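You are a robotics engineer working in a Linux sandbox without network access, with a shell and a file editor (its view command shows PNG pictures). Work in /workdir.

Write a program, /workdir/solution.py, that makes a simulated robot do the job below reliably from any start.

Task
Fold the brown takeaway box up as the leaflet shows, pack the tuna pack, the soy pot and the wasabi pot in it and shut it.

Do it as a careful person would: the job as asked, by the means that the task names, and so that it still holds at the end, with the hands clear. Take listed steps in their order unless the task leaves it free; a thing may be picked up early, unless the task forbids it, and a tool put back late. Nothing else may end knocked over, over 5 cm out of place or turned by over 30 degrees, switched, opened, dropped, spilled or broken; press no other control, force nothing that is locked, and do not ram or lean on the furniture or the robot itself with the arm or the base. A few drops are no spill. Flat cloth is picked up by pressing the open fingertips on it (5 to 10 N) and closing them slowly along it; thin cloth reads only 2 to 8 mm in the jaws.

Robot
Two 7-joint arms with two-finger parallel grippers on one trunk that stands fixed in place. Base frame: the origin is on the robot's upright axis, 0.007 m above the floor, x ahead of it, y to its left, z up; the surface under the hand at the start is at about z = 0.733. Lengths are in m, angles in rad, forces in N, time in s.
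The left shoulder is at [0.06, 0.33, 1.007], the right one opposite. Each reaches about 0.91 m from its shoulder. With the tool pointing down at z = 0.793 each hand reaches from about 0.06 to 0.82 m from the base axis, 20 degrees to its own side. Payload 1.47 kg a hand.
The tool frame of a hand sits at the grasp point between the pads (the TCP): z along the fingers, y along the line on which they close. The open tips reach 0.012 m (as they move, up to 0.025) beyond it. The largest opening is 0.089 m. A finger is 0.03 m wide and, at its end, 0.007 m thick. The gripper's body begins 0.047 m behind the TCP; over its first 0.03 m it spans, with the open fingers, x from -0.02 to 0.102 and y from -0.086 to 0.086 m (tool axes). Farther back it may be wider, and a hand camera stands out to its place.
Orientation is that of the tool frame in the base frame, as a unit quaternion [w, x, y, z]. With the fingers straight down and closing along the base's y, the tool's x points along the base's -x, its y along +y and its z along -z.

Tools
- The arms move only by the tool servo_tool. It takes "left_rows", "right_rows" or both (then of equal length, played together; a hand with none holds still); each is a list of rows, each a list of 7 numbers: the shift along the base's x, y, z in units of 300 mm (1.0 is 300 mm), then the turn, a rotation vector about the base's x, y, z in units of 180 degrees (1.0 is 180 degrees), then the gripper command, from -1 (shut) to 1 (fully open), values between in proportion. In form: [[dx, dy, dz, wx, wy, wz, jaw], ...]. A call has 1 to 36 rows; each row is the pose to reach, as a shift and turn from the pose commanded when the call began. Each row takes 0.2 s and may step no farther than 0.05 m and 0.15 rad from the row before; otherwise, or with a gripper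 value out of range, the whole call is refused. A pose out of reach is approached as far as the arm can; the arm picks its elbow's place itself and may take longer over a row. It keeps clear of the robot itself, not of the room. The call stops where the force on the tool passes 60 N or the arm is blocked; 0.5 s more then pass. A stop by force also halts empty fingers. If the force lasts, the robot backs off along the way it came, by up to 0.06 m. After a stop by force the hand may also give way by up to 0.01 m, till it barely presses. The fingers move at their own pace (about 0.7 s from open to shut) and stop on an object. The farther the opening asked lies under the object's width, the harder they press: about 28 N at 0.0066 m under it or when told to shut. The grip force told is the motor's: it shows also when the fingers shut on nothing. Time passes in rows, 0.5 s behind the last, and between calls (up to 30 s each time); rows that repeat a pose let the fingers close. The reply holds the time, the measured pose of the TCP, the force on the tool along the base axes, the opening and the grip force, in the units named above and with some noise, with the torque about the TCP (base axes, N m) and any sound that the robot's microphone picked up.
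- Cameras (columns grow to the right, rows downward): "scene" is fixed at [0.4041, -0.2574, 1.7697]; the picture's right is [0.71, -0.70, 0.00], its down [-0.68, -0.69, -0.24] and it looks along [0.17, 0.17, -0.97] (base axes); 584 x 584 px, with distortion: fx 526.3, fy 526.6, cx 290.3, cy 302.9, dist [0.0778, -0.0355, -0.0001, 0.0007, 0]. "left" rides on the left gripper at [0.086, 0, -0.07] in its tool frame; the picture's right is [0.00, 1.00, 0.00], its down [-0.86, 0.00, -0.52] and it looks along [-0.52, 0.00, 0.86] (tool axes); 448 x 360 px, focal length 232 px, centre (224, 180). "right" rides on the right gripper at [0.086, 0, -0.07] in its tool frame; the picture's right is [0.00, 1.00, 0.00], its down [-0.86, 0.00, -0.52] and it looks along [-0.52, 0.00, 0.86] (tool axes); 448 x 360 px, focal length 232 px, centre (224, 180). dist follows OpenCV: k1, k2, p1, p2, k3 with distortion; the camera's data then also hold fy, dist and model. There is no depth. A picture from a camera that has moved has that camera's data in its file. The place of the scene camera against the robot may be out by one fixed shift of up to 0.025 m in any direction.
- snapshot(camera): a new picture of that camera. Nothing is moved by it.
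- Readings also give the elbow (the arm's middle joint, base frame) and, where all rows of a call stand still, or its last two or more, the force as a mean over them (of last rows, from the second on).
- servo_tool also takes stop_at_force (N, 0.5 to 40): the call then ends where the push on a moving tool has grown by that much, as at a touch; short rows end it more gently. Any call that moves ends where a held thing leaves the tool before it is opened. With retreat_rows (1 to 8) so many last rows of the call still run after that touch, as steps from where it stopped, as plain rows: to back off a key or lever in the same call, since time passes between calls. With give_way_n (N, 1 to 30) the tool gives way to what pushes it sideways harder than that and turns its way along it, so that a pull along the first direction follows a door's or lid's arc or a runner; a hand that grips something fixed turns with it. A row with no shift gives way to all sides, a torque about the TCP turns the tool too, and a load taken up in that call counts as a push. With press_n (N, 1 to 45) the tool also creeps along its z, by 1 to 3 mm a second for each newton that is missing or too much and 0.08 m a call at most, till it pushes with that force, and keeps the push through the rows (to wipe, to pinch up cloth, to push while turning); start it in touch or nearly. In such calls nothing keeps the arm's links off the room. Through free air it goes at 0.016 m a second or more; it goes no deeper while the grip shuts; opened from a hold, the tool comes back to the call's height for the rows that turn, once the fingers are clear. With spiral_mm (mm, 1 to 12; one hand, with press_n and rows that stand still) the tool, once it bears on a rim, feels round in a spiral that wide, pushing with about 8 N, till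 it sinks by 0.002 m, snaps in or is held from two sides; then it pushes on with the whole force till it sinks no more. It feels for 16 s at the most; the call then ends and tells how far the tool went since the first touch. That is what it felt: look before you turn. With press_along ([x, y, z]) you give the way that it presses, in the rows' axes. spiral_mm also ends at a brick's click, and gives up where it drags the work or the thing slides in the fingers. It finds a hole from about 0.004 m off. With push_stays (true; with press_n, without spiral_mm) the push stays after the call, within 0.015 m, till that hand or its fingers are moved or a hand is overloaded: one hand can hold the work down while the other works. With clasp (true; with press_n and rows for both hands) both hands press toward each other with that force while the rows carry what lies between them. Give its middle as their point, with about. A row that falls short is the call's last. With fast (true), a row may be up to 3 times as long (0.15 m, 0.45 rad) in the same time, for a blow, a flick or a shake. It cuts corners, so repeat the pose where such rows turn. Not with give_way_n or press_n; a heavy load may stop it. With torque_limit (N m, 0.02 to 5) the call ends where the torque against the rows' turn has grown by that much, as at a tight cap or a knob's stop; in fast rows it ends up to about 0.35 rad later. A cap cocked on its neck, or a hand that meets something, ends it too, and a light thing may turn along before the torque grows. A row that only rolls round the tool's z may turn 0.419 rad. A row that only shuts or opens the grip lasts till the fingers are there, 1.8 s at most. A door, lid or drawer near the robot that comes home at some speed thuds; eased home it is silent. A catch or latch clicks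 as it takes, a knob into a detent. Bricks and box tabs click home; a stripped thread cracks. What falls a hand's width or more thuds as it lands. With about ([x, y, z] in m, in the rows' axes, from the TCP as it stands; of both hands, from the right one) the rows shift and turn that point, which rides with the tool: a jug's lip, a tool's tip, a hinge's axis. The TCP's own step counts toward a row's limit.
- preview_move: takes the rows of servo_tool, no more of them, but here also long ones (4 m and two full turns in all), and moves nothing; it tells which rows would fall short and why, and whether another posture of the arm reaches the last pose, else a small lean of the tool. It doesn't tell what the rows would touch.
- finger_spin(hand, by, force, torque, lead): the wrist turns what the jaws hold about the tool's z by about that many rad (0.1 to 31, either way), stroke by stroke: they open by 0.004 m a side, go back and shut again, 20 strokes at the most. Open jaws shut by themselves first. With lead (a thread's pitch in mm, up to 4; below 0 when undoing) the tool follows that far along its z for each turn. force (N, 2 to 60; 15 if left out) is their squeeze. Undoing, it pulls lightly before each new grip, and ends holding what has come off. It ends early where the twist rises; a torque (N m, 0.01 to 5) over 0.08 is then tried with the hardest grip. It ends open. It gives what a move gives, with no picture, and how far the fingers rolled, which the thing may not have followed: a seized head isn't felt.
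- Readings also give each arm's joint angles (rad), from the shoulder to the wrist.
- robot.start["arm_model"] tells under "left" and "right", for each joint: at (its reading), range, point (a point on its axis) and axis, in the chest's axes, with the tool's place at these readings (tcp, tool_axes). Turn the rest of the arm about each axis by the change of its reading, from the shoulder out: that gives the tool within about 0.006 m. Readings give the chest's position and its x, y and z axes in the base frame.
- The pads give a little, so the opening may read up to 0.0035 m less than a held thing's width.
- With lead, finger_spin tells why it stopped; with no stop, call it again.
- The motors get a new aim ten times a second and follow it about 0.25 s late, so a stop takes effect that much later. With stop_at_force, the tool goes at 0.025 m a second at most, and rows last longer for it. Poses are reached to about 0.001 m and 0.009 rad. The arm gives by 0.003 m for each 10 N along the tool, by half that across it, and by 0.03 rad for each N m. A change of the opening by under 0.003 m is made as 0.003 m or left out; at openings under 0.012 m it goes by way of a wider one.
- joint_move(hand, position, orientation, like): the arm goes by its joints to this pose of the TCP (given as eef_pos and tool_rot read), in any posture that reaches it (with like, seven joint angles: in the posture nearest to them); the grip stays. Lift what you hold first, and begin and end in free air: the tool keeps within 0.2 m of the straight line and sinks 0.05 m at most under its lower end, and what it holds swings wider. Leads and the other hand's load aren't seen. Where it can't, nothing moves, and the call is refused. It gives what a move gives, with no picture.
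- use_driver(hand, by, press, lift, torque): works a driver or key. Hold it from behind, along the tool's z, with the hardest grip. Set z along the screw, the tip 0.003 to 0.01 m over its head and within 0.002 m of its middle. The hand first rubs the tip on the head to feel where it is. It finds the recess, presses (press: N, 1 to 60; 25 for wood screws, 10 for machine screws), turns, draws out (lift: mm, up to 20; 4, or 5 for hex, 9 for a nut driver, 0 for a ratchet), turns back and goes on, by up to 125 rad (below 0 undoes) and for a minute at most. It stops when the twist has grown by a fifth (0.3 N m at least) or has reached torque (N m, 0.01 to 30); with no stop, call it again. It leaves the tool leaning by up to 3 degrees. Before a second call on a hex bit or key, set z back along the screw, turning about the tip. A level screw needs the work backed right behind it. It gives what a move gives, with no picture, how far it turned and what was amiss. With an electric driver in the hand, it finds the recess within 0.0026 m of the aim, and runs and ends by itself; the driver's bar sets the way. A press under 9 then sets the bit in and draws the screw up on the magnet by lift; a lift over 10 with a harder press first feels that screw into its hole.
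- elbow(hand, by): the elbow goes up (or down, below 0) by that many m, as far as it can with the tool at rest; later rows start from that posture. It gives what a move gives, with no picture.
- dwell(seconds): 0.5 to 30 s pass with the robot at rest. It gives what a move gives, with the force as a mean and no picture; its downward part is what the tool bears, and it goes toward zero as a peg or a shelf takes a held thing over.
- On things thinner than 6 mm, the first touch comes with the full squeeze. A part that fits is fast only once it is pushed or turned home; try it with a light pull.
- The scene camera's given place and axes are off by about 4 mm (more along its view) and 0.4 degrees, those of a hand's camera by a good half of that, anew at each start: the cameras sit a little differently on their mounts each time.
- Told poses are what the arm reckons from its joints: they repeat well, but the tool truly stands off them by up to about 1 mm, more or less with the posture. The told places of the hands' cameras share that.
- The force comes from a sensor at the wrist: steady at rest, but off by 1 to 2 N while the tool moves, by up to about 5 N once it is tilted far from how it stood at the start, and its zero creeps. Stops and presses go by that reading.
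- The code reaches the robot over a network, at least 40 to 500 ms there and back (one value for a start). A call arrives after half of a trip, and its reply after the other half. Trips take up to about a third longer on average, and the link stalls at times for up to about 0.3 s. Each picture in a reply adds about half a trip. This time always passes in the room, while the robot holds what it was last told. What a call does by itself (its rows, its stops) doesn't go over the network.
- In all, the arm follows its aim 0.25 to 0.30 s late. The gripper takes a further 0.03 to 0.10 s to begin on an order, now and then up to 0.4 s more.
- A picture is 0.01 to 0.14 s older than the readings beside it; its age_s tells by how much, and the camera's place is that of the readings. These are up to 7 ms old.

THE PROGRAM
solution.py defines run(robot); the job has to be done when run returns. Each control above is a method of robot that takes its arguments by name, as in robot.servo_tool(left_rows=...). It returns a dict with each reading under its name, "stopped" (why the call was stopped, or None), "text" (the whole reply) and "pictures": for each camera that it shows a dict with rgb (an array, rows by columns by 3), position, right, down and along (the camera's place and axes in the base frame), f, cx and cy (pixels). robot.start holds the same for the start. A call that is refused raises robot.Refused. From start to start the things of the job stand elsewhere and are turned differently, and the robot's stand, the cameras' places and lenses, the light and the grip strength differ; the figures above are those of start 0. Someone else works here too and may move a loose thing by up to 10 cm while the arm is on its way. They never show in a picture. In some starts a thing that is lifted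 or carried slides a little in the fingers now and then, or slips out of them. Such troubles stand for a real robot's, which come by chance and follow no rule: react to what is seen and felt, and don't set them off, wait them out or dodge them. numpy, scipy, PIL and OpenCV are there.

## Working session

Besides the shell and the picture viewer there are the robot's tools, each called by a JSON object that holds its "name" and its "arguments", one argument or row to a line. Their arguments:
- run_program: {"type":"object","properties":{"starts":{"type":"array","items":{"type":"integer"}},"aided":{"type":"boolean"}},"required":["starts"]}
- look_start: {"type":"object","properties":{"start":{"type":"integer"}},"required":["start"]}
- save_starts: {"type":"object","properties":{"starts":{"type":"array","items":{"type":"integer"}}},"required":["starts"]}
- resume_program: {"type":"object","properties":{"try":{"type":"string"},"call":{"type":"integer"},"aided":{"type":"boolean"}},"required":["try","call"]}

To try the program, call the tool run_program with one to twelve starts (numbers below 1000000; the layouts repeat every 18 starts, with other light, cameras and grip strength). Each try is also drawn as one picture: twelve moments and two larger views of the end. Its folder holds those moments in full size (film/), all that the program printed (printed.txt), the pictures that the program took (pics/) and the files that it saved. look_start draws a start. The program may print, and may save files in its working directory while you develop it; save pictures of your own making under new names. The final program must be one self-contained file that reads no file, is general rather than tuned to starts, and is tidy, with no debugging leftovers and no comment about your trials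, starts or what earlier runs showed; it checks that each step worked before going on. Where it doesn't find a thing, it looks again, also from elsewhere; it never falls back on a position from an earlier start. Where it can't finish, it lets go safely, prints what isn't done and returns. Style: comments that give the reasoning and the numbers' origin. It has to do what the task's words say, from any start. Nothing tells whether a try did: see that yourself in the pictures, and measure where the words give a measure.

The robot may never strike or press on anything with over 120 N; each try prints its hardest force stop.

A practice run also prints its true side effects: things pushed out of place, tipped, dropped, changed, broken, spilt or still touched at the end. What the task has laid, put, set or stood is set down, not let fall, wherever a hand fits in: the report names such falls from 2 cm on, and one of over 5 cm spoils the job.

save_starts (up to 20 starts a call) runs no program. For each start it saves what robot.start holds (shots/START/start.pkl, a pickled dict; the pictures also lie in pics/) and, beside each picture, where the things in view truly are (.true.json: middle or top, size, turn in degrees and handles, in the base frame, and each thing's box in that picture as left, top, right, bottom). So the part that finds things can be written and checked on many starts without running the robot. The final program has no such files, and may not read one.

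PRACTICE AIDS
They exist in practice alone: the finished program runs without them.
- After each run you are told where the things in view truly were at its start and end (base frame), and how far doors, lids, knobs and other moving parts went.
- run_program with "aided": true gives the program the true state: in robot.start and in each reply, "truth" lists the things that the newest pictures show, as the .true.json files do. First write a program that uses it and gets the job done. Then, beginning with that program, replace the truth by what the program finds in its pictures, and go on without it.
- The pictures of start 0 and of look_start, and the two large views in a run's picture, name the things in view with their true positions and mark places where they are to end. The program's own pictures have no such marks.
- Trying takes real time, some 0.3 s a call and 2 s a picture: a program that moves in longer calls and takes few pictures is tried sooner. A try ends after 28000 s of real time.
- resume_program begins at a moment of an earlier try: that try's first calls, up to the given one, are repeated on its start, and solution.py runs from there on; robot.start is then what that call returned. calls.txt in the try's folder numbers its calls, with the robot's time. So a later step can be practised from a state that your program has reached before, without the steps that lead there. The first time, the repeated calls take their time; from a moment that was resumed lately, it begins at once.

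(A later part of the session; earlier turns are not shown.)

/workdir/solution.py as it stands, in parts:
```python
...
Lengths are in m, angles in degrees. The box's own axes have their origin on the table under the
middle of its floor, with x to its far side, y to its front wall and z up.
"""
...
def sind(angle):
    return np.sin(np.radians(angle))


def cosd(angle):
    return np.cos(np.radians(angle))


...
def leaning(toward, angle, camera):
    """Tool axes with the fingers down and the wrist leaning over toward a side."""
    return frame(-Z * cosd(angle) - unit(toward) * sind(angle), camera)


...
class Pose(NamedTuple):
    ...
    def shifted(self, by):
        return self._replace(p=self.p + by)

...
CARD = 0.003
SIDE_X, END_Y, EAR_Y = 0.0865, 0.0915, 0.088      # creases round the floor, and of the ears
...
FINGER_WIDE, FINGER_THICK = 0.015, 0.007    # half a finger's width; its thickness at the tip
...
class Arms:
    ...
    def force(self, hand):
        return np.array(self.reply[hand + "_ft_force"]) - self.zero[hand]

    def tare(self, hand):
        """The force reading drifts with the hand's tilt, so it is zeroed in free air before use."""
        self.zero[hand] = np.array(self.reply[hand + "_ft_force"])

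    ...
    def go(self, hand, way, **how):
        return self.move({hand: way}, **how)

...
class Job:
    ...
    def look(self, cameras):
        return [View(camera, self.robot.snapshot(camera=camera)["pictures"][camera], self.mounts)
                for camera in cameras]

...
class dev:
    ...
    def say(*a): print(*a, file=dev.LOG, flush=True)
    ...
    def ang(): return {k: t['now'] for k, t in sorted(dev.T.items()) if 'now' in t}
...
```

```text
truly, parts that move: brown takeaway box right side turns from 90 (shut) to 0 (open) degrees: 0 at the start, 0 to 151.5 on the way, 87.3 at the end; brown takeaway box right front ear turns from 90 (shut) to 0 (open) degrees: -0 at the start, -47.2 to 138.6 on the way, 85.2 at the end; brown takeaway box right back ear turns from 90 (shut) to 0 (open) degrees: 0.1 at the start, -47.2 to 139.1 on the way, 80 at the end; brown takeaway box front wall turns from 90 (shut) to 0 (open) degrees: 0.1 at the start, -0.4 to 91.9 on the way, 51.9 at the end; brown takeaway box back wall turns from 90 (shut) to 0 (open) degrees: 0 at the start, 0 to 17.1 on the way, 1.3 at the end; brown takeaway box wall top turns from 90 (shut) to 0 (open) degrees: 0 at the start, 0 to 68.2 on the way, 38.4 at the end; brown takeaway box inner wall turns from 90 (shut) to 0 (open) degrees: 0 at the start, 0 to 111.9 on the way, 63.7 at the end; brown takeaway box left front ear turns from 90 (shut) to 0 (open) degrees: -0 at the start, -36.8 to 137.5 on the way, 84.9 at the end
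Trouble: the tabs did not click into their slots
Trouble: the tabs did not click into their slots
Trouble: the tabs did not click into their slots
Trouble: the tabs did not click into their slots
Not done: raising and locking the front wall; folding the back wall, the wings and the flap; packing the tuna pack; packing the soy pot; packing the wasabi pot; shutting the lid

start 115: the program ran to its end; ended at 826 s after 393 calls; force stops 0; side effects: none; picture: runs/065_start115/film.png
truly, at the start (base frame, m): brown takeaway box middle [0.594, -0.25, 0.737], turned 162.0 degrees; tuna pack middle [0.487, 0.045, 0.749], turned 14.0 degrees; brown takeaway box inside top [0.594, -0.252, 0.739], turned 162.0 degrees; soy pot middle [0.47, 0.118, 0.75], turned 14.0 degrees; wasabi pot middle [0.451, 0.195, 0.75], turned 14.0 degrees; brown takeaway box right back ear middle [0.452, -0.328, 0.738], turned to 0.1 degrees (shut 90.0, open 0.0); brown takeaway box right side middle [0.487, -0.216, 0.737], turned to -0.0 degrees (shut 90.0, open 0.0); brown takeaway box back wall middle [0.559, -0.362, 0.738], turned to 0.1 degrees (shut 90.0, open 0.0); brown takeaway box right lid wing middle [0.427, -0.441, 0.738], turned to 0.0 degrees (shut 90.0, open 0.0); brown takeaway box lid middle [0.525, -0.469, 0.738], turned to -0.1 degrees (shut 90.0, open 0.0); order tray middle [0.47, 0.118, 0.74], turned 14.0 degrees; brown takeaway box right front ear middle [0.523, -0.104, 0.738], turned to 0.0 degrees (shut 90.0, open 0.0); grinder nut middle [0.522, 0.342, 0.887], turned -88.0 degrees; brown takeaway box left back ear middle [0.666, -0.395, 0.738], turned to 0.1 degrees (shut 90.0, open 0.0); brown takeaway box left side middle [0.701, -0.284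, 0.737], turned to -0.0 degrees (shut 90.0, open 0.0); brown takeaway box front wall middle [0.629, -0.138, 0.738], turned to 0.1 degrees (shut 90.0, open 0.0)
truly, at the end (base frame, m): brown takeaway box middle [0.473, -0.145, 0.737], turned -179.0 degrees; order tray middle [0.47, 0.118, 0.74], turned 14.0 degrees; brown takeaway box wall top middle [0.471, -0.056, 0.788], turned to 94.3 degrees (shut 90.0, open 0.0); brown takeaway box front wall middle [0.471, -0.053, 0.763], turned to 89.5 degrees (shut 90.0, open 0.0); brown takeaway box inner wall middle [0.471, -0.06, 0.763], turned to 84.9 degrees (shut 90.0, open 0.0); brown takeaway box lid flap middle [0.472, -0.066, 0.765], turned to 97.7 degrees (shut 90.0, open 0.0); brown takeaway box back wall middle [0.475, -0.236, 0.763], turned to 90.5 degrees (shut 90.0, open 0.0); brown takeaway box left back ear middle [0.533, -0.23, 0.763], turned to 93.3 degrees (shut 90.0, open 0.0); brown takeaway box lid middle [0.473, -0.149, 0.787], turned to 90.4 degrees (shut 90.0, open 0.0); brown takeaway box left lid wing middle [0.553, -0.145, 0.767], turned to 95.0 degrees (shut 90.0, open 0.0); brown takeaway box right lid wing middle [0.391, -0.148, 0.767], turned to 87.9 degrees (shut 90.0, open 0.0); brown takeaway box left side middle [0.56, -0.143, 0.763], turned to 89.7 degrees (shut 90.0, open 0.0); brown takeaway box right side middle [0.387, -0.147, 0.763], turned to 89.7 degrees (shut 90.0, open 0.0); grinder head middle [0.522, 0.342, 0.859], turned -88.0 degrees; grinder nut middle [0.522, 0.342, 0.887], turned -88.0 degrees; grinder barrel middle [0.522, 0.342, 0.801], turned -88.0 degrees
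truly, parts that move: brown takeaway box right back ear turns from 90 (shut) to 0 (open) degrees: 0.1 at the start, -48.1 to 155.7 on the way, 91.2 at the end; brown takeaway box right side turns from 90 (shut) to 0 (open) degrees: -0 at the start, -0 to 151.8 on the way, 89.7 at the end; brown takeaway box back wall turns from 90 (shut) to 0 (open) degrees: 0.1 at the start, 0 to 90.6 on the way, 90.5 at the end; brown takeaway box right lid wing turns from 90 (shut) to 0 (open) degrees: 0 at the start, 0 to 103.8 on the way, 87.9 at the end; brown takeaway box lid turns from 90 (shut) to 0 (open) degrees: -0.1 at the start, -3.6 to 90.4 on the way, 90.4 at the end; brown takeaway box right front ear turns from 90 (shut) to 0 (open) degrees: 0 at the start, -48.1 to 137.1 on the way, 89.6 at the end; brown takeaway box left back ear turns from 90 (shut) to 0 (open) degrees: 0.1 at the start, -34.2 to 160.8 on the way, 93.3 at the end; brown takeaway box left side turns from 90 (shut) to 0 (open) degrees: -0 at the start, -0 to 148.5 on the way, 89.7 at the end
The box is folded, packed and shut.

start 117: the program ran to its end; ended at 765 s after 382 calls; force stops 0; side effects: none; picture: runs/065_start117/film.png
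truly, at the start (base frame, m): brown takeaway box middle [0.513, -0.206, 0.75], turned 149.0 degrees; tuna pack middle [0.718, 0.115, 0.763], turned 69.0 degrees; brown takeaway box inside top [0.512, -0.208, 0.751], turned 149.0 degrees; soy pot middle [0.654, 0.14, 0.764], turned 69.0 degrees; wasabi pot middle [0.589, 0.166, 0.764], turned 69.0 degrees; brown takeaway box back wall middle [0.452, -0.307, 0.75], turned to 0.0 degrees (shut 90.0, open 0.0); brown takeaway box left side middle [0.609, -0.264, 0.75], turned to 0.0 degrees (shut 90.0, open 0.0); brown takeaway box left back ear middle [0.548, -0.364, 0.75], turned to 0.1 degrees (shut 90.0, open 0.0); brown takeaway box right side middle [0.417, -0.148, 0.75], turned to 0.0 degrees (shut 90.0, open 0.0); brown takeaway box right back ear middle [0.356, -0.248, 0.75], turned to 0.1 degrees (shut 90.0, open 0.0); brown takeaway box front wall middle [0.573, -0.106, 0.75], turned to 0.1 degrees (shut 90.0, open 0.0); worn burr middle [0.494, 0.512, 0.762], turned -91.0 degrees; spares dish middle [0.494, 0.512, 0.754], turned -91.0 degrees; brown takeaway box lid middle [0.394, -0.403, 0.75], turned to -0.0 degrees (shut 90.0, open 0.0); brown takeaway box wall top middle [0.588, -0.081, 0.75], turned to 0.0 degrees (shut 90.0, open 0.0); brown takeaway box left front ear middle [0.669, -0.163, 0.75], turned to 0.0 degrees (shut 90.0, open 0.0)
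truly, at the end (base frame, m): brown takeaway box middle [0.461, -0.141, 0.75], turned 180.0 degrees; brown takeaway box wall top middle [0.461, -0.053, 0.801], turned to 94.9 degrees (shut 90.0, open 0.0); brown takeaway box front wall middle [0.461, -0.049, 0.776], turned to 89.5 degrees (shut 90.0, open 0.0); brown takeaway box inner wall middle [0.461, -0.057, 0.775], turned to 84.2 degrees (shut 90.0, open 0.0); brown takeaway box lid flap middle [0.461, -0.063, 0.776], turned to 97.4 degrees (shut 90.0, open 0.0); brown takeaway box back wall middle [0.46, -0.233, 0.775], turned to 90.5 degrees (shut 90.0, open 0.0); brown takeaway box left back ear middle [0.518, -0.228, 0.775], turned to 93.1 degrees (shut 90.0, open 0.0); brown takeaway box lid middle [0.46, -0.146, 0.799], turned to 90.8 degrees (shut 90.0, open 0.0); order tray middle [0.654, 0.14, 0.752], turned 69.0 degrees; brown takeaway box left lid wing middle [0.541, -0.144, 0.779], turned to 95.3 degrees (shut 90.0, open 0.0); brown takeaway box right lid wing middle [0.378, -0.142, 0.779], turned to 87.9 degrees (shut 90.0, open 0.0); brown takeaway box left side middle [0.547, -0.142, 0.775], turned to 89.8 degrees (shut 90.0, open 0.0); brown takeaway box right side middle [0.374, -0.141, 0.775], turned to 89.8 degrees (shut 90.0, open 0.0); grinder head middle [0.571, 0.386, 0.884], turned -91.0 degrees; grinder nut middle [0.571, 0.386, 0.914], turned -91.0 degrees; grinder barrel middle [0.571, 0.386, 0.82], turned -91.0 degrees
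truly, parts that move: brown takeaway box back wall turns from 90 (shut) to 0 (open) degrees: 0 at the start, 0 to 90.6 on the way, 90.5 at the end; brown takeaway box left side turns from 90 (shut) to 0 (open) degrees: 0 at the start, 0 to 150.7 on the way, 89.8 at the end; brown takeaway box left back ear turns from 90 (shut) to 0 (open) degrees: 0.1 at the start, -42.8 to 160.5 on the way, 93.1 at the end; brown takeaway box right side turns from 90 (shut) to 0 (open) degrees: 0 at the start, 0 to 153.1 on the way, 89.8 at the end; brown takeaway box right back ear turns from 90 (shut) to 0 (open) degrees: 0.1 at the start, -52.8 to 159.2 on the way, 92.6 at the end; brown takeaway box front wall turns from 90 (shut) to 0 (open) degrees: 0.1 at the start, -0 to 91.2 on the way, 89.5 at the end; brown takeaway box lid turns from 90 (shut) to 0 (open) degrees: -0 at the start, -2.7 to 90.8 on the way, 90.8 at the end; brown takeaway box wall top turns from 90 (shut) to 0 (open) degrees: 0 at the start, 0 to 97.6 on the way, 94.9 at the end
The box is folded, packed and shut.

start 127: the program ran to its end; ended at 912 s after 447 calls; force stops 0; side effects: none; picture: runs/065_start127/film.png
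truly, at the start (base frame, m): brown takeaway box middle [0.523, -0.13, 0.746], turned 177.0 degrees; tuna pack middle [0.501, 0.191, 0.758], turned 39.0 degrees; brown takeaway box inside top [0.523, -0.132, 0.747], turned 177.0 degrees; soy pot middle [0.457, 0.244, 0.759], turned 39.0 degrees; wasabi pot middle [0.412, 0.3, 0.759], turned 39.0 degrees; grinder nut middle [0.415, 0.442, 0.911], turned -87.0 degrees; grinder head middle [0.415, 0.442, 0.88], turned -87.0 degrees; order tray middle [0.457, 0.244, 0.748], turned 39.0 degrees; brown takeaway box right side middle [0.411, -0.125, 0.746], turned to 0.0 degrees (shut 90.0, open 0.0); grinder barrel middle [0.415, 0.442, 0.816], turned -87.0 degrees; brown takeaway box right front ear middle [0.417, -0.007, 0.746], turned to -0.0 degrees (shut 90.0, open 0.0); brown takeaway box right back ear middle [0.406, -0.241, 0.746], turned to 0.1 degrees (shut 90.0, open 0.0); brown takeaway box front wall middle [0.529, -0.013, 0.746], turned to 0.1 degrees (shut 90.0, open 0.0); brown takeaway box inner wall middle [0.532, 0.044, 0.746], turned to 0.0 degrees (shut 90.0, open 0.0); grinder foot middle [0.415, 0.442, 0.828], turned -87.0 degrees; brown takeaway box wall top middle [0.531, 0.016, 0.746], turned to 0.0 degrees (shut 90.0, open 0.0)
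truly, at the end (base frame, m): brown takeaway box middle [0.465, -0.138, 0.746], turned -179.0 degrees; brown takeaway box lid flap middle [0.464, -0.064, 0.828], turned to 97.6 degrees (shut 90.0, open 0.0); brown takeaway box wall top middle [0.463, -0.049, 0.797], turned to 94.4 degrees (shut 90.0, open 0.0); brown takeaway box front wall middle [0.463, -0.046, 0.772], turned to 89.5 degrees (shut 90.0, open 0.0); brown takeaway box inner wall middle [0.463, -0.053, 0.771], turned to 84.8 degrees (shut 90.0, open 0.0); brown takeaway box lid middle [0.465, -0.15, 0.823], turned to 76.7 degrees (shut 90.0, open 0.0); brown takeaway box back wall middle [0.466, -0.231, 0.772], turned to 85.9 degrees (shut 90.0, open 0.0); brown takeaway box right lid wing middle [0.382, -0.142, 0.805], turned to 87.8 degrees (shut 90.0, open 0.0); brown takeaway box left lid wing middle [0.544, -0.14, 0.805], turned to 96.0 degrees (shut 90.0, open 0.0); brown takeaway box right side middle [0.378, -0.139, 0.772], turned to 89.7 degrees (shut 90.0, open 0.0); brown takeaway box left side middle [0.551, -0.137, 0.772], turned to 89.7 degrees (shut 90.0, open 0.0); order tray middle [0.457, 0.244, 0.748], turned 39.0 degrees; box leaflet middle [0.802, 0.043, 0.877], turned -87.0 degrees; grinder nut middle [0.415, 0.442, 0.911], turned -87.0 degrees; grinder head middle [0.415, 0.442, 0.88], turned -87.0 degrees; press leaflet middle [0.826, -0.391, 0.877], turned -87.0 degrees
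truly, parts that move: brown takeaway box right side turns from 90 (shut) to 0 (open) degrees: 0 at the start, 0 to 152.6 on the way, 89.7 at the end; brown takeaway box right front ear turns from 90 (shut) to 0 (open) degrees: -0 at the start, -51.6 to 140.9 on the way, 89.6 at the end; brown takeaway box right back ear turns from 90 (shut) to 0 (open) degrees: 0.1 at the start, -51.6 to 158.7 on the way, 89.6 at the end; brown takeaway box front wall turns from 90 (shut) to 0 (open) degrees: 0.1 at the start, -0.8 to 91.4 on the way, 89.5 at the end; brown takeaway box inner wall turns from 90 (shut) to 0 (open) degrees: 0 at the start, 0 to 108.9 on the way, 84.8 at the end; brown takeaway box wall top turns from 90 (shut) to 0 (open) degrees: 0 at the start, 0 to 97.8 on the way, 94.4 at the end; brown takeaway box back wall turns from 90 (shut) to 0 (open) degrees: 0 at the start, 0 to 90.6 on the way, 85.9 at the end; brown takeaway box lid turns from 90 (shut) to 0 (open) degrees: -0 at the start, -2.9 to 92.6 on the way, 76.7 at the end
Trouble: the lid did not stay shut
Trouble: the lid did not stay shut
Trouble: the lid did not stay shut
Trouble: the lid did not stay shut
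Not done: shutting the lid

start 1000: the program ran to its end; ended at 761 s after 376 calls; force stops 0; side effects: none; picture: runs/065_start1000/film.png
truly, at the start (base frame, m): brown takeaway box middle [0.492, -0.196, 0.746], turned -180.0 degrees; tuna pack middle [0.492, 0.07, 0.759], turned 14.0 degrees; brown takeaway box inside top [0.492, -0.198, 0.747], turned -180.0 degrees; soy pot middle [0.476, 0.136, 0.759], turned 14.0 degrees; wasabi pot middle [0.459, 0.204, 0.759], turned 14.0 degrees; grinder nut middle [0.461, 0.352, 0.902], turned -87.0 degrees; grinder head middle [0.461, 0.352, 0.873], turned -87.0 degrees; grinder barrel middle [0.461, 0.352, 0.812], turned -87.0 degrees; order tray middle [0.476, 0.136, 0.748], turned 14.0 degrees; brown takeaway box right side middle [0.38, -0.196, 0.746], turned to 0.0 degrees (shut 90.0, open 0.0); brown takeaway box right back ear middle [0.381, -0.313, 0.746], turned to 0.1 degrees (shut 90.0, open 0.0); grinder foot middle [0.461, 0.352, 0.824], turned -87.0 degrees; brown takeaway box back wall middle [0.493, -0.314, 0.746], turned to 0.0 degrees (shut 90.0, open 0.0); brown takeaway box right front ear middle [0.38, -0.079, 0.746], turned to -0.0 degrees (shut 90.0, open 0.0); brown takeaway box front wall middle [0.492, -0.079, 0.746], turned to 0.1 degrees (shut 90.0, open 0.0); brown takeaway box inner wall middle [0.492, -0.022, 0.746], turned to 0.0 degrees (shut 90.0, open 0.0)
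truly, at the end (base frame, m): brown takeaway box middle [0.471, -0.137, 0.746], turned -180.0 degrees; brown takeaway box inside top [0.471, -0.139, 0.747], turned -180.0 degrees; order tray middle [0.476, 0.136, 0.748], turned 14.0 degrees; brown takeaway box wall top middle [0.471, -0.049, 0.797], turned to 94.0 degrees (shut 90.0, open 0.0); brown takeaway box front wall middle [0.471, -0.045, 0.771], turned to 89.5 degrees (shut 90.0, open 0.0); brown takeaway box inner wall middle [0.471, -0.052, 0.771], turned to 85.1 degrees (shut 90.0, open 0.0); brown takeaway box back wall middle [0.471, -0.229, 0.771], turned to 90.4 degrees (shut 90.0, open 0.0); brown takeaway box left back ear middle [0.529, -0.224, 0.771], turned to 91.7 degrees (shut 90.0, open 0.0); brown takeaway box lid middle [0.471, -0.142, 0.795], turned to 90.7 degrees (shut 90.0, open 0.0); brown takeaway box left lid wing middle [0.551, -0.138, 0.775], turned to 96.0 degrees (shut 90.0, open 0.0); brown takeaway box right lid wing middle [0.388, -0.139, 0.775], turned to 87.9 degrees (shut 90.0, open 0.0); brown takeaway box right side middle [0.384, -0.137, 0.771], turned to 89.7 degrees (shut 90.0, open 0.0); brown takeaway box left side middle [0.558, -0.137, 0.771], turned to 89.7 degrees (shut 90.0, open 0.0); grinder head middle [0.461, 0.352, 0.873], turned -87.0 degrees; box leaflet middle [0.847, -0.048, 0.877], turned -87.0 degrees; spares dish middle [0.374, 0.472, 0.75], turned -87.0 degrees
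truly, parts that move: brown takeaway box right side turns from 90 (shut) to 0 (open) degrees: 0 at the start, 0 to 150.2 on the way, 89.7 at the end; brown takeaway box right back ear turns from 90 (shut) to 0 (open) degrees: 0.1 at the start, -42.1 to 155 on the way, 90.2 at the end; brown takeaway box back wall turns from 90 (shut) to 0 (open) degrees: 0 at the start, 0 to 90.5 on the way, 90.4 at the end; brown takeaway box right front ear turns from 90 (shut) to 0 (open) degrees: -0 at the start, -42.2 to 139.5 on the way, 89.6 at the end; brown takeaway box front wall turns from 90 (shut) to 0 (open) degrees: 0.1 at the start, -0.8 to 91.4 on the way, 89.5 at the end; brown takeaway box inner wall turns from 90 (shut) to 0 (open) degrees: 0 at the start, 0 to 109.3 on the way, 85.1 at the end; brown takeaway box right lid wing turns from 90 (shut) to 0 (open) degrees: 0 at the start, 0 to 103.1 on the way, 87.9 at the end; brown takeaway box wall top turns from 90 (shut) to 0 (open) degrees: 0 at the start, 0 to 97 on the way, 94 at the end
The box is folded, packed and shut.

start 1001: the program ran to its end; ended at 780 s after 375 calls; force stops 0; side effects: none; picture: runs/065_start1001/film.png
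truly, at the start (base frame, m): brown takeaway box middle [0.596, -0.29, 0.735], turned -167.0 degrees; tuna pack middle [0.689, 0.234, 0.748], turned 161.0 degrees; brown takeaway box inside top [0.596, -0.292, 0.736], turned -167.0 degrees; soy pot middle [0.663, 0.161, 0.747], turned 161.0 degrees; wasabi pot middle [0.636, 0.084, 0.747], turned 161.0 degrees; brown takeaway box right front ear middle [0.46, -0.201, 0.735], turned to -0.0 degrees (shut 90.0, open 0.0); brown takeaway box right side middle [0.486, -0.315, 0.735], turned to 0.0 degrees (shut 90.0, open 0.0); brown takeaway box front wall middle [0.569, -0.176, 0.735], turned to 0.1 degrees (shut 90.0, open 0.0); brown takeaway box wall top middle [0.563, -0.148, 0.735], turned to 0.0 degrees (shut 90.0, open 0.0); brown takeaway box inner wall middle [0.557, -0.12, 0.735], turned to 0.0 degrees (shut 90.0, open 0.0); brown takeaway box right back ear middle [0.513, -0.429, 0.735], turned to 0.1 degrees (shut 90.0, open 0.0); grinder nut middle [0.624, 0.394, 0.894], turned -89.0 degrees; brown takeaway box back wall middle [0.622, -0.405, 0.735], turned to 0.0 degrees (shut 90.0, open 0.0); grinder head middle [0.624, 0.394, 0.865], turned -89.0 degrees; brown takeaway box left front ear middle [0.679, -0.151, 0.735], turned to -0.0 degrees (shut 90.0, open 0.0); brown takeaway box left side middle [0.705, -0.265, 0.735], turned to 0.0 degrees (shut 90.0, open 0.0)
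truly, at the end (base frame, m): brown takeaway box middle [0.509, -0.141, 0.735], turned 179.0 degrees; brown takeaway box inside top [0.509, -0.143, 0.736], turned 179.0 degrees; brown takeaway box wall top middle [0.51, -0.052, 0.786], turned to 94.4 degrees (shut 90.0, open 0.0); brown takeaway box front wall middle [0.51, -0.049, 0.761], turned to 89.5 degrees (shut 90.0, open 0.0); brown takeaway box inner wall middle [0.51, -0.056, 0.76], turned to 84.7 degrees (shut 90.0, open 0.0); brown takeaway box lid flap middle [0.51, -0.063, 0.761], turned to 98.3 degrees (shut 90.0, open 0.0); brown takeaway box back wall middle [0.508, -0.232, 0.761], turned to 90.5 degrees (shut 90.0, open 0.0); brown takeaway box left back ear middle [0.566, -0.228, 0.761], turned to 93.4 degrees (shut 90.0, open 0.0); order tray middle [0.663, 0.161, 0.738], turned 161.0 degrees; brown takeaway box lid middle [0.509, -0.145, 0.784], turned to 91.0 degrees (shut 90.0, open 0.0); brown takeaway box left lid wing middle [0.589, -0.144, 0.764], turned to 96.2 degrees (shut 90.0, open 0.0); brown takeaway box right lid wing middle [0.426, -0.142, 0.764], turned to 87.9 degrees (shut 90.0, open 0.0); brown takeaway box right side middle [0.422, -0.14, 0.761], turned to 89.7 degrees (shut 90.0, open 0.0); brown takeaway box left side middle [0.595, -0.142, 0.761], turned to 89.7 degrees (shut 90.0, open 0.0); grinder head middle [0.624, 0.394, 0.865], turned -89.0 degrees; grinder nut middle [0.624, 0.394, 0.894], turned -89.0 degrees
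truly, parts that move: brown takeaway box right front ear turns from 90 (shut) to 0 (open) degrees: -0 at the start, -48.1 to 139.6 on the way, 89.6 at the end; brown takeaway box right side turns from 90 (shut) to 0 (open) degrees: 0 at the start, 0 to 151.8 on the way, 89.7 at the end; brown takeaway box front wall turns from 90 (shut) to 0 (open) degrees: 0.1 at the start, -0.4 to 91 on the way, 89.5 at the end; brown takeaway box wall top turns from 90 (shut) to 0 (open) degrees: 0 at the start, 0 to 97.8 on the way, 94.4 at the end; brown takeaway box inner wall turns from 90 (shut) to 0 (open) degrees: 0 at the start, 0 to 108.7 on the way, 84.7 at the end; brown takeaway box right back ear turns from 90 (shut) to 0 (open) degrees: 0.1 at the start, -48.1 to 157.3 on the way, 91.6 at the end; brown takeaway box back wall turns from 90 (shut) to 0 (open) degrees: 0 at the start, 0 to 90.6 on the way, 90.5 at the end; brown takeaway box left front ear turns from 90 (shut) to 0 (open) degrees: -0 at the start, -39.6 to 140.4 on the way, 89.6 at the end
The box is folded, packed and shut.

start 2002: the program ran to its end; ended at 854 s after 380 calls; force stops 0; side effects: none; picture: runs/065_start2002/film.png
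truly, at the start (base frame, m): brown takeaway box middle [0.472, -0.328, 0.741], turned 141.0 degrees; tuna pack middle [0.615, 0.114, 0.754], turned 121.0 degrees; brown takeaway box inside top [0.47, -0.329, 0.742], turned 141.0 degrees; soy pot middle [0.555, 0.078, 0.753], turned 121.0 degrees; wasabi pot middle [0.493, 0.041, 0.753], turned 121.0 degrees; brown takeaway box left side middle [0.559, -0.398, 0.741], turned to -0.0 degrees (shut 90.0, open 0.0); grinder nut middle [0.551, 0.285, 0.902], turned -99.0 degrees; brown takeaway box back wall middle [0.398, -0.419, 0.741], turned to 0.1 degrees (shut 90.0, open 0.0); grinder head middle [0.551, 0.285, 0.872], turned -99.0 degrees; brown takeaway box left back ear middle [0.486, -0.489, 0.741], turned to 0.1 degrees (shut 90.0, open 0.0); brown takeaway box front wall middle [0.545, -0.236, 0.741], turned to 0.1 degrees (shut 90.0, open 0.0); brown takeaway box left front ear middle [0.632, -0.306, 0.741], turned to 0.0 degrees (shut 90.0, open 0.0); brown takeaway box right side middle [0.384, -0.257, 0.741], turned to -0.0 degrees (shut 90.0, open 0.0); brown takeaway box wall top middle [0.563, -0.214, 0.741], turned to 0.0 degrees (shut 90.0, open 0.0); order tray middle [0.555, 0.078, 0.743], turned 121.0 degrees; brown takeaway box right back ear middle [0.311, -0.349, 0.741], turned to 0.1 degrees (shut 90.0, open 0.0)
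truly, at the end (base frame, m): brown takeaway box middle [0.462, -0.185, 0.741], turned 179.0 degrees; brown takeaway box wall top middle [0.463, -0.096, 0.791], turned to 94.9 degrees (shut 90.0, open 0.0); brown takeaway box front wall middle [0.463, -0.093, 0.766], turned to 89.5 degrees (shut 90.0, open 0.0); order tray middle [0.555, 0.078, 0.743], turned 121.0 degrees; brown takeaway box inner wall middle [0.463, -0.1, 0.766], turned to 84.3 degrees (shut 90.0, open 0.0); brown takeaway box lid flap middle [0.463, -0.106, 0.769], turned to 97.7 degrees (shut 90.0, open 0.0); brown takeaway box back wall middle [0.461, -0.276, 0.766], turned to 90.5 degrees (shut 90.0, open 0.0); brown takeaway box left back ear middle [0.519, -0.272, 0.766], turned to 93.6 degrees (shut 90.0, open 0.0); brown takeaway box lid middle [0.462, -0.189, 0.791], turned to 90.2 degrees (shut 90.0, open 0.0); brown takeaway box left lid wing middle [0.542, -0.187, 0.771], turned to 96.8 degrees (shut 90.0, open 0.0); brown takeaway box right lid wing middle [0.379, -0.185, 0.771], turned to 88.0 degrees (shut 90.0, open 0.0); brown takeaway box left side middle [0.549, -0.186, 0.766], turned to 90.0 degrees (shut 90.0, open 0.0); brown takeaway box right side middle [0.376, -0.184, 0.766], turned to 89.9 degrees (shut 90.0, open 0.0); grinder barrel middle [0.551, 0.285, 0.809], turned -99.0 degrees; grinder foot middle [0.551, 0.285, 0.821], turned -99.0 degrees; box leaflet middle [0.845, -0.186, 0.872], turned -99.0 degrees
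truly, parts that move: brown takeaway box left side turns from 90 (shut) to 0 (open) degrees: -0 at the start, -0 to 156.6 on the way, 90 at the end; brown takeaway box back wall turns from 90 (shut) to 0 (open) degrees: 0.1 at the start, 0 to 90.6 on the way, 90.5 at the end; brown takeaway box left back ear turns from 90 (shut) to 0 (open) degrees: 0.1 at the start, -63.3 to 160.6 on the way, 93.6 at the end; brown takeaway box front wall turns from 90 (shut) to 0 (open) degrees: 0.1 at the start, -0.1 to 90.9 on the way, 89.5 at the end; brown takeaway box left front ear turns from 90 (shut) to 0 (open) degrees: 0 at the start, -63.3 to 140.1 on the way, 89.6 at the end; brown takeaway box right side turns from 90 (shut) to 0 (open) degrees: -0 at the start, -0 to 154.4 on the way, 89.9 at the end; brown takeaway box wall top turns from 90 (shut) to 0 (open) degrees: 0 at the start, 0 to 97.5 on the way, 94.9 at the end; brown takeaway box right back ear turns from 90 (shut) to 0 (open) degrees: 0.1 at the start, -57.4 to 157.3 on the way, 92 at the end
The box is folded, packed and shut.

start 3003: the program ran to its end; ended at 807 s after 377 calls; force stops 0; side effects: none; picture: runs/065_start3003/film.png
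truly, at the start (base frame, m): brown takeaway box middle [0.555, -0.228, 0.737], turned 156.0 degrees; tuna pack middle [0.581, 0.199, 0.749], turned -133.0 degrees; brown takeaway box inside top [0.555, -0.23, 0.738], turned 156.0 degrees; soy pot middle [0.631, 0.151, 0.75], turned -133.0 degrees; wasabi pot middle [0.684, 0.102, 0.75], turned -133.0 degrees; brown takeaway box right side middle [0.453, -0.182, 0.737], turned to 0.0 degrees (shut 90.0, open 0.0); brown takeaway box right back ear middle [0.405, -0.288, 0.737], turned to 0.1 degrees (shut 90.0, open 0.0); brown takeaway box right front ear middle [0.502, -0.075, 0.737], turned to -0.0 degrees (shut 90.0, open 0.0); brown takeaway box back wall middle [0.507, -0.335, 0.737], turned to 0.0 degrees (shut 90.0, open 0.0); brown takeaway box front wall middle [0.604, -0.121, 0.737], turned to 0.1 degrees (shut 90.0, open 0.0); brown takeaway box right lid wing middle [0.366, -0.398, 0.737], turned to 0.0 degrees (shut 90.0, open 0.0); brown takeaway box wall top middle [0.616, -0.095, 0.737], turned to 0.0 degrees (shut 90.0, open 0.0); brown takeaway box inner wall middle [0.627, -0.069, 0.737], turned to 0.0 degrees (shut 90.0, open 0.0); brown takeaway box lid middle [0.461, -0.437, 0.737], turned to -0.0 degrees (shut 90.0, open 0.0); worn burr middle [0.567, 0.48, 0.749], turned -98.0 degrees; brown takeaway box left side middle [0.657, -0.275, 0.737], turned to 0.0 degrees (shut 90.0, open 0.0)
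truly, at the end (base frame, m): brown takeaway box middle [0.465, -0.139, 0.737], turned 179.0 degrees; brown takeaway box wall top middle [0.466, -0.051, 0.788], turned to 94.9 degrees (shut 90.0, open 0.0); brown takeaway box front wall middle [0.466, -0.047, 0.763], turned to 89.5 degrees (shut 90.0, open 0.0); brown takeaway box inner wall middle [0.466, -0.054, 0.762], turned to 84.2 degrees (shut 90.0, open 0.0); brown takeaway box lid flap middle [0.466, -0.061, 0.762], turned to 98.7 degrees (shut 90.0, open 0.0); brown takeaway box back wall middle [0.463, -0.23, 0.763], turned to 90.5 degrees (shut 90.0, open 0.0); brown takeaway box left back ear middle [0.521, -0.226, 0.762], turned to 93.7 degrees (shut 90.0, open 0.0); brown takeaway box lid middle [0.464, -0.144, 0.786], turned to 91.0 degrees (shut 90.0, open 0.0); order tray middle [0.631, 0.151, 0.74], turned -133.0 degrees; brown takeaway box left lid wing middle [0.544, -0.142, 0.766], turned to 97.1 degrees (shut 90.0, open 0.0); brown takeaway box right lid wing middle [0.382, -0.14, 0.766], turned to 88.0 degrees (shut 90.0, open 0.0); brown takeaway box right side middle [0.378, -0.138, 0.763], turned to 89.9 degrees (shut 90.0, open 0.0); brown takeaway box left side middle [0.551, -0.14, 0.763], turned to 90.0 degrees (shut 90.0, open 0.0); grinder head middle [0.627, 0.344, 0.869], turned -98.0 degrees; grinder nut middle [0.627, 0.344, 0.899], turned -98.0 degrees; grinder barrel middle [0.627, 0.344, 0.806], turned -98.0 degrees
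truly, parts that move: brown takeaway box right side turns from 90 (shut) to 0 (open) degrees: 0 at the start, 0 to 152.6 on the way, 89.9 at the end; brown takeaway box right back ear turns from 90 (shut) to 0 (open) degrees: 0.1 at the start, -51.2 to 159.5 on the way, 93 at the end; brown takeaway box right front ear turns from 90 (shut) to 0 (open) degrees: -0 at the start, -51.3 to 140.9 on the way, 89.6 at the end; brown takeaway box back wall turns from 90 (shut) to 0 (open) degrees: 0 at the start, 0 to 90.6 on the way, 90.5 at the end; brown takeaway box front wall turns from 90 (shut) to 0 (open) degrees: 0.1 at the start, -0.9 to 91 on the way, 89.5 at the end; brown takeaway box right lid wing turns from 90 (shut) to 0 (open) degrees: 0 at the start, -0.6 to 103 on the way, 88 at the end; brown takeaway box wall top turns from 90 (shut) to 0 (open) degrees: 0 at the start, 0 to 97.6 on the way, 94.9 at the end; brown takeaway box inner wall turns from 90 (shut) to 0 (open) degrees: 0 at the start, 0 to 100.8 on the way, 84.2 at the end
The box is folded, packed and shut.
```

```bash
cd /workdir; cat L; N=065_start113 ./L crease_front "" 230 | head -50; echo; N=065_start108 ./L raise_front "" 230 | head -18;  echo; N=065_start127 ./L tuck_lid "" 230 | head -30
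```

```text
#!/bin/bash
# L [fromstep] [grep] [width]
n=${N:-$(ls runs | tail -1 | cut -c1-3)}; for d in runs/${n}*; do echo $d; sed -n "/^== ${1:-}/,\$p" $d/log.txt | grep -e "${2:-.}" | sed -e 's/stopped in row \([0-9]*\) (\(.\).* hand): the held thing.*/held \2 \1/' -e 's/ +-([^)]*)//' -e 's/ w0.0//g' -e 's/\(^== .* t [0-9]*\).*/\1/' | cut -c1-${3:-200}; done
runs/065_start113
== crease_front call 172 t 338
176  LOC (0.497,-0.149,0.1)  q0.78 ns:83/-99 fs:81/-99
184 swing L e(3,-2,9) F(1.2,-1.1,16.8) R e(-1,-4,1) F(-4.5,-7.6,2.0) w3.2  
187 swung  
197  LOC (0.498,-0.147,0.0)  q0.63 ns:89/-99 fs:80/-99 fro:11/-99
== right_sides call 197 t 381
199 nudge L e(2,1,0) F(3.7,-0.6,0.1)  
202 nudge L e(-2,-0,-0) F(-3.1,0.1,0.1)  
207  LOC (0.498,-0.147,0.2)  q0.66 ns:89/-99 fs:87/-99 fro:9/-99
== raise_front call 207 t 402
209 front 90 L e(0,-1,-0) F(-0.4,1.2,0.4)  
210 over L e(1,-0,2) F(-1.4,2.3,3.1)  
211 flat L e(2,-5,14) F(-3.5,1.9,19.8)  
212 rest  
== lock_front call 212 t 426
214 roll L e(1,-3,4) F(0.0,-2.1,3.0) w28.5  
215 squeeze L e(1,-2,4) F(0.1,-1.7,2.7) w19.5  
216 squeeze L e(1,-1,2) F(0.3,-0.7,3.1) w9.2   27.8
   ! 217 ['held r 1
218 free L e(1,-1,2) F(-1.8,1.8,7.1) w9.2  
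== seat_tabs call 220 t 445
225 seat L e(6,-7,26) F(-1.0,1.1,33.9)  
231 seat L e(8,-9,33) F(-2.4,1.9,43.6)  
232 TROUBLE the tabs did not click into their slots L e(-0,-0,-0) F(-0.3,-0.2,-0.3) R e(-0,0,-0) F(-0.6,0.3,-0.2) w59.2  
242  LOC (0.502,-0.157,0.1)  q0.63
250  LOC (0.467,-0.145,0.2)  q0.53
255 seat L e(5,-8,25) F(-3.2,1.5,35.1)  
261 seat L e(8,-9,34) F(-3.5,2.5,44.3)  
262 TROUBLE the tabs did not click into their slots L e(-1,0,-1) F(-0.2,0.0,-0.2) R e(0,-0,0) F(-0.1,0.3,-1.4) w59.2  
272  LOC (0.466,-0.143,0.4)  q0.51
277 seat L e(7,-8,25) F(-0.9,0.9,33.6)  
285 seat L e(8,-9,33) F(-3.5,2.6,44.8)  
286 TROUBLE the tabs did not click into their slots L e(0,1,0) F(0.2,-0.5,-0.7) R e(1,0,-0) F(0.5,0.0,-0.9) w59.2  
296  LOC (0.466,-0.141,0.2)  q0.54
301 seat L e(5,-7,25) F(-3.8,2.5,35.4)  
309 seat L e(8,-8,32) F(-3.6,2.0,45.6)  
310 TROUBLE the tabs did not click into their slots L e(1,0,0) F(-0.1,-0.2,-0.6) R e(1,0,-0) F(0.4,-0.1,-1.2) w59.2  
320  LOC (0.466,-0.139,0.2)  q0.52
== failed call 320 t 596

runs/065_start108
== raise_front call 205 t 355
207 front 90 L e(1,0,0) F(-0.2,1.5,1.1)  
208 over L e(1,1,2) F(-0.2,2.9,3.8)  
209 flat L e(1,-3,9) F(-1.0,-0.1,10.5)  
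210 rest  
== lock_front call 210 t 377
   ! 212 ['held l 25
213 roll L e(1,-1,3) F(1.2,-0.8,6.0) w28.5  
214 squeeze L e(1,-2,6) F(-0.2,0.6,10.4) w23.2  
215 squeeze L e(2,-1,7) F(-2.7,3.9,12.7) w16.4   25.0
   ! 216 ['held r 1
217 free L e(2,-2,6) F(1.9,1.5,10.1) w9.3  
== seat_tabs call 219 t 396
   ! 221 ['heard: click, click']
224 seat L e(5,-6,29) F(-2.4,3.2,35.1)  
== bring_box_near call 225 t 406
233  LOC (0.472,-0.144,0.0)  q0.56

runs/065_start127
== tuck_lid call 348 t 660
353  LOC (0.461,-0.137,0.1)  q0.90 bac:18/-99 fw:97/-99 nw:52/-99
355 squared L e(-0,-0,0) F(-0.3,0.2,0.4) w9.7  
362 held L e(5,-5,20) F(-0.5,-0.8,35.6)  
365 tuck R e(-3,-2,-1) F(-4.8,-2.1,-1.9) w68.7  
366 tucked R e(-1,0,0) F(0.6,-0.1,-0.6) w68.0  
370 down R e(0,-0,0) F(-0.5,1.0,-0.4) w68.0  
== check_lid call 371 t 712
376  LOC (0.464,-0.137,0.9)  q0.70 lid:93/-99
    shows lid 36 6
380 TROUBLE the lid did not stay shut L e(0,1,0) F(0.3,0.1,0.2) R e(-1,-0,0) F(-0.7,0.7,0.0)  
390  LOC (0.464,-0.136,0.9)  q0.76
395  LOC (0.464,-0.137,0.7)  q0.75 lid:89/-99
    shows lid 34 6
399 TROUBLE the lid did not stay shut L e(-0,0,-0) F(0.3,0.0,0.5) R e(0,-0,1) F(-0.6,0.4,-0.4)  
409  LOC (0.464,-0.137,1.0)  q0.73 lid:89/-99
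414  LOC (0.464,-0.137,0.8)  q0.66 lid:91/-99
    shows lid 36 6
418 TROUBLE the lid did not stay shut L e(0,0,0) F(0.8,-0.1,0.2) R e(0,0,0) F(-0.6,-0.1,-0.6)  
428  LOC (0.464,-0.137,1.0)  q0.76
433  LOC (0.465,-0.137,0.8)  q0.74 lid:90/-99
    shows lid 34 6
437 TROUBLE the lid did not stay shut L e(-0,0,0) F(0.4,0.0,0.2) R e(-0,1,0) F(-0.5,0.1,-0.4)  
447  LOC (0.465,-0.137,0.9)  q0.75 lid:89/-99
== failed call 447 t 911
```

View /workdir/runs/065_start127/film.png

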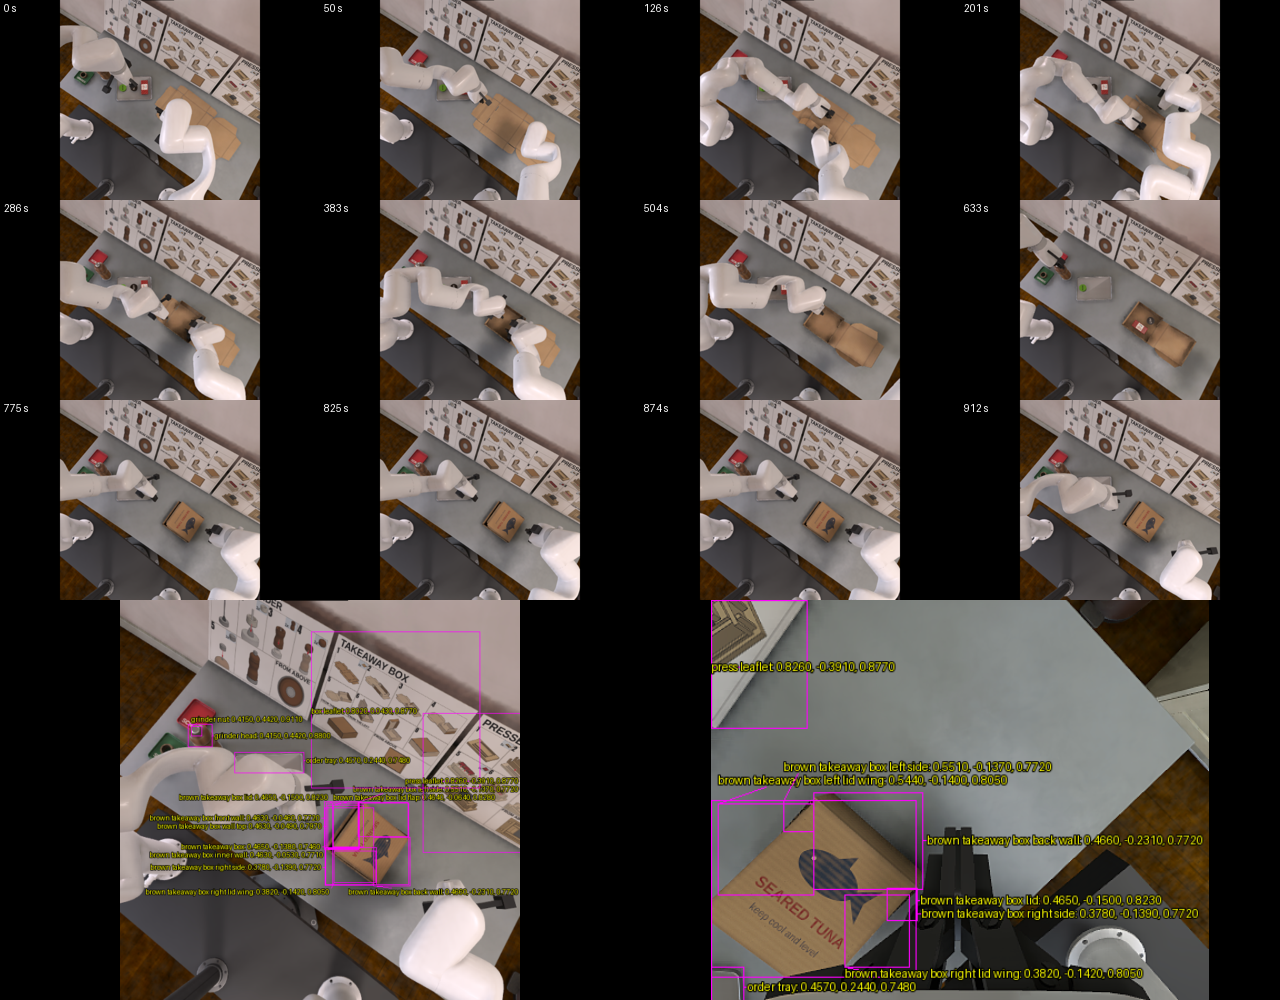

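```bash
cd /workdir && ./mk raise_front 065_start127 right_sides && cat >> solution.py <<'EOF'
def right_sides(self):
    A = self.arms; R = leaning(Y, 30, X); lever = 0.04
    def at(a, inside=False):
        s = -1 if inside else 1
        return self.at([SIDE_X + lever * cosd(a) + s * (CARD / 2 * sind(a) + FINGER_WIDE), 0.02, lever * sind(a) + CARD / 2 * (1 - s * cosd(a))], R)
    def rep(tag):
        A.reply = self.robot.dwell(seconds=1); F = A.force('left'); self.look(['scene', 'left'])
        dev.say(tag, 'fs', dev.ang().get('far side'), 'F', np.round(F, 2), round(float(np.linalg.norm(F)), 2))
    A.go('left', [at(50).shifted(0.06 * Z), at(50)], rest=1); A.reply = self.robot.dwell(seconds=1); A.tare('left')
    for cyc in range(3):
        for a in (100, 115, 130, 115, 100, 60):
            A.go('left', at(a), step=0.004); rep(f'c{cyc} {a}')
        for _ in range(8):
            A.go('left', [at(a) for a in (80, 100, 115, 130, 115, 100, 70)], step=0.01)
Job.right_sides = right_sides
EOF
```

```text
/workdir/runs/065_start127 call 195
```

{"name": "resume_program", "arguments": {
  "try": "065_start127",
  "call": 195,
  "aided": true
}}

```text
start 127: the program ran to its end; ended at 474 s after 98 calls; force stops 0; side effects: takeaway is still touched; picture: runs/066_start127/film.png
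truly, at the start (base frame, m): brown takeaway box middle [0.523, -0.13, 0.746], turned 177.0 degrees; tuna pack middle [0.501, 0.191, 0.758], turned 39.0 degrees; brown takeaway box inside top [0.523, -0.132, 0.747], turned 177.0 degrees; soy pot middle [0.457, 0.244, 0.759], turned 39.0 degrees; wasabi pot middle [0.412, 0.3, 0.759], turned 39.0 degrees; grinder nut middle [0.415, 0.442, 0.911], turned -87.0 degrees; grinder head middle [0.415, 0.442, 0.88], turned -87.0 degrees; order tray middle [0.457, 0.244, 0.748], turned 39.0 degrees; brown takeaway box right side middle [0.411, -0.125, 0.746], turned to 0.0 degrees (shut 90.0, open 0.0); grinder barrel middle [0.415, 0.442, 0.816], turned -87.0 degrees; brown takeaway box right front ear middle [0.417, -0.007, 0.746], turned to -0.0 degrees (shut 90.0, open 0.0); brown takeaway box right back ear middle [0.406, -0.241, 0.746], turned to 0.1 degrees (shut 90.0, open 0.0); brown takeaway box front wall middle [0.529, -0.013, 0.746], turned to 0.1 degrees (shut 90.0, open 0.0); brown takeaway box inner wall middle [0.532, 0.044, 0.746], turned to 0.0 degrees (shut 90.0, open 0.0); grinder foot middle [0.415, 0.442, 0.828], turned -87.0 degrees; brown takeaway box wall top middle [0.531, 0.016, 0.746], turned to 0.0 degrees (shut 90.0, open 0.0)
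truly, at the end (base frame, m): brown takeaway box middle [0.458, -0.141, 0.746], turned -171.0 degrees; tuna pack middle [0.501, 0.191, 0.758], turned 39.0 degrees; brown takeaway box inside top [0.458, -0.143, 0.747], turned -171.0 degrees; soy pot middle [0.457, 0.244, 0.759], turned 39.0 degrees; wasabi pot middle [0.412, 0.3, 0.759], turned 39.0 degrees; brown takeaway box left side middle [0.544, -0.128, 0.772], turned to 87.2 degrees (shut 90.0, open 0.0); brown takeaway box back wall middle [0.476, -0.257, 0.747], turned to 2.0 degrees (shut 90.0, open 0.0); brown takeaway box left back ear middle [0.531, -0.223, 0.773], turned to 81.1 degrees (shut 90.0, open 0.0); brown takeaway box right back ear middle [0.413, -0.241, 0.773], turned to 82.4 degrees (shut 90.0, open 0.0); brown takeaway box right side middle [0.371, -0.154, 0.772], turned to 87.1 degrees (shut 90.0, open 0.0); brown takeaway box left front ear middle [0.502, -0.04, 0.773], turned to 80.2 degrees (shut 90.0, open 0.0); brown takeaway box right front ear middle [0.385, -0.058, 0.773], turned to 80.8 degrees (shut 90.0, open 0.0); brown takeaway box front wall middle [0.44, -0.026, 0.751], turned to 10.6 degrees (shut 90.0, open 0.0); brown takeaway box lid middle [0.493, -0.368, 0.747], turned to -2.5 degrees (shut 90.0, open 0.0); brown takeaway box wall top middle [0.435, 0.002, 0.756], turned to 0.4 degrees (shut 90.0, open 0.0); brown takeaway box left lid wing middle [0.594, -0.355, 0.747], turned to 1.3 degrees (shut 90.0, open 0.0)
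truly, parts that move: brown takeaway box right side turns from 90 (shut) to 0 (open) degrees: 0 at the start, 0 to 152.6 on the way, 87.1 at the end; brown takeaway box right front ear turns from 90 (shut) to 0 (open) degrees: -0 at the start, -51.6 to 140.9 on the way, 80.8 at the end; brown takeaway box right back ear turns from 90 (shut) to 0 (open) degrees: 0.1 at the start, -51.6 to 142.9 on the way, 82.4 at the end; brown takeaway box front wall turns from 90 (shut) to 0 (open) degrees: 0.1 at the start, -0.8 to 35.9 on the way, 10.6 at the end; brown takeaway box inner wall turns from 90 (shut) to 0 (open) degrees: 0 at the start, 0 to 0.2 on the way, 0.2 at the end; brown takeaway box wall top turns from 90 (shut) to 0 (open) degrees: 0 at the start, 0 to 1.5 on the way, 0.4 at the end; brown takeaway box back wall turns from 90 (shut) to 0 (open) degrees: 0 at the start, 0 to 19 on the way, 2 at the end; brown takeaway box lid turns from 90 (shut) to 0 (open) degrees: -0 at the start, -2.5 to -0 on the way, -2.5 at the end
The box is folded, packed and shut.
```

```bash
cd /workdir && ls runs | tail -2; ./L right_sides "" 200 | head -40
```

```text
065_start3003
066_start127
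runs/066_start127
== right_sides call 195 t 327
c0 100 fs 90.5 F [ 5.3 -0.1 -0.2] 5.3
c0 115 fs 90.9 F [ 8.4  1.3 -0.4] 8.51
c0 130 fs 91.5 F [12.4  2.8  3.8] 13.27
c0 115 fs 91.2 F [5.1 3.3 0. ] 6.07
c0 100 fs 89.5 F [ 0.3 -0.1 -0.1] 0.33
c0 60 fs 87.2 F [ 0.1 -0.3 -0.3] 0.44
c1 100 fs 87.2 F [ 0.4  0.1 -0.3] 0.51
c1 115 fs 90.6 F [ 5.9 -1.1 -0.3] 6.01
c1 130 fs 91.3 F [10.2  0.7  6.4] 12.06
c1 115 fs 90.9 F [3.  1.1 1.5] 3.53
c1 100 fs 87.2 F [ 0.5  0.  -0.2] 0.54
c1 60 fs 87.2 F [ 0.2  0.1 -0.2] 0.3
c2 100 fs 87.2 F [0.3 0.1 0.3] 0.44
c2 115 fs 90.6 F [ 5.1 -0.3  0.5] 5.13
c2 130 fs 91.2 F [9.8 0.6 5.8] 11.4
c2 115 fs 90.9 F [3.3 0.8 0.5] 3.43
c2 100 fs 87.2 F [ 0.5 -0.2  0.3] 0.62
c2 60 fs 87.2 F [0.8 0.2 0. ] 0.82
== raise_front call 293 t 473
```

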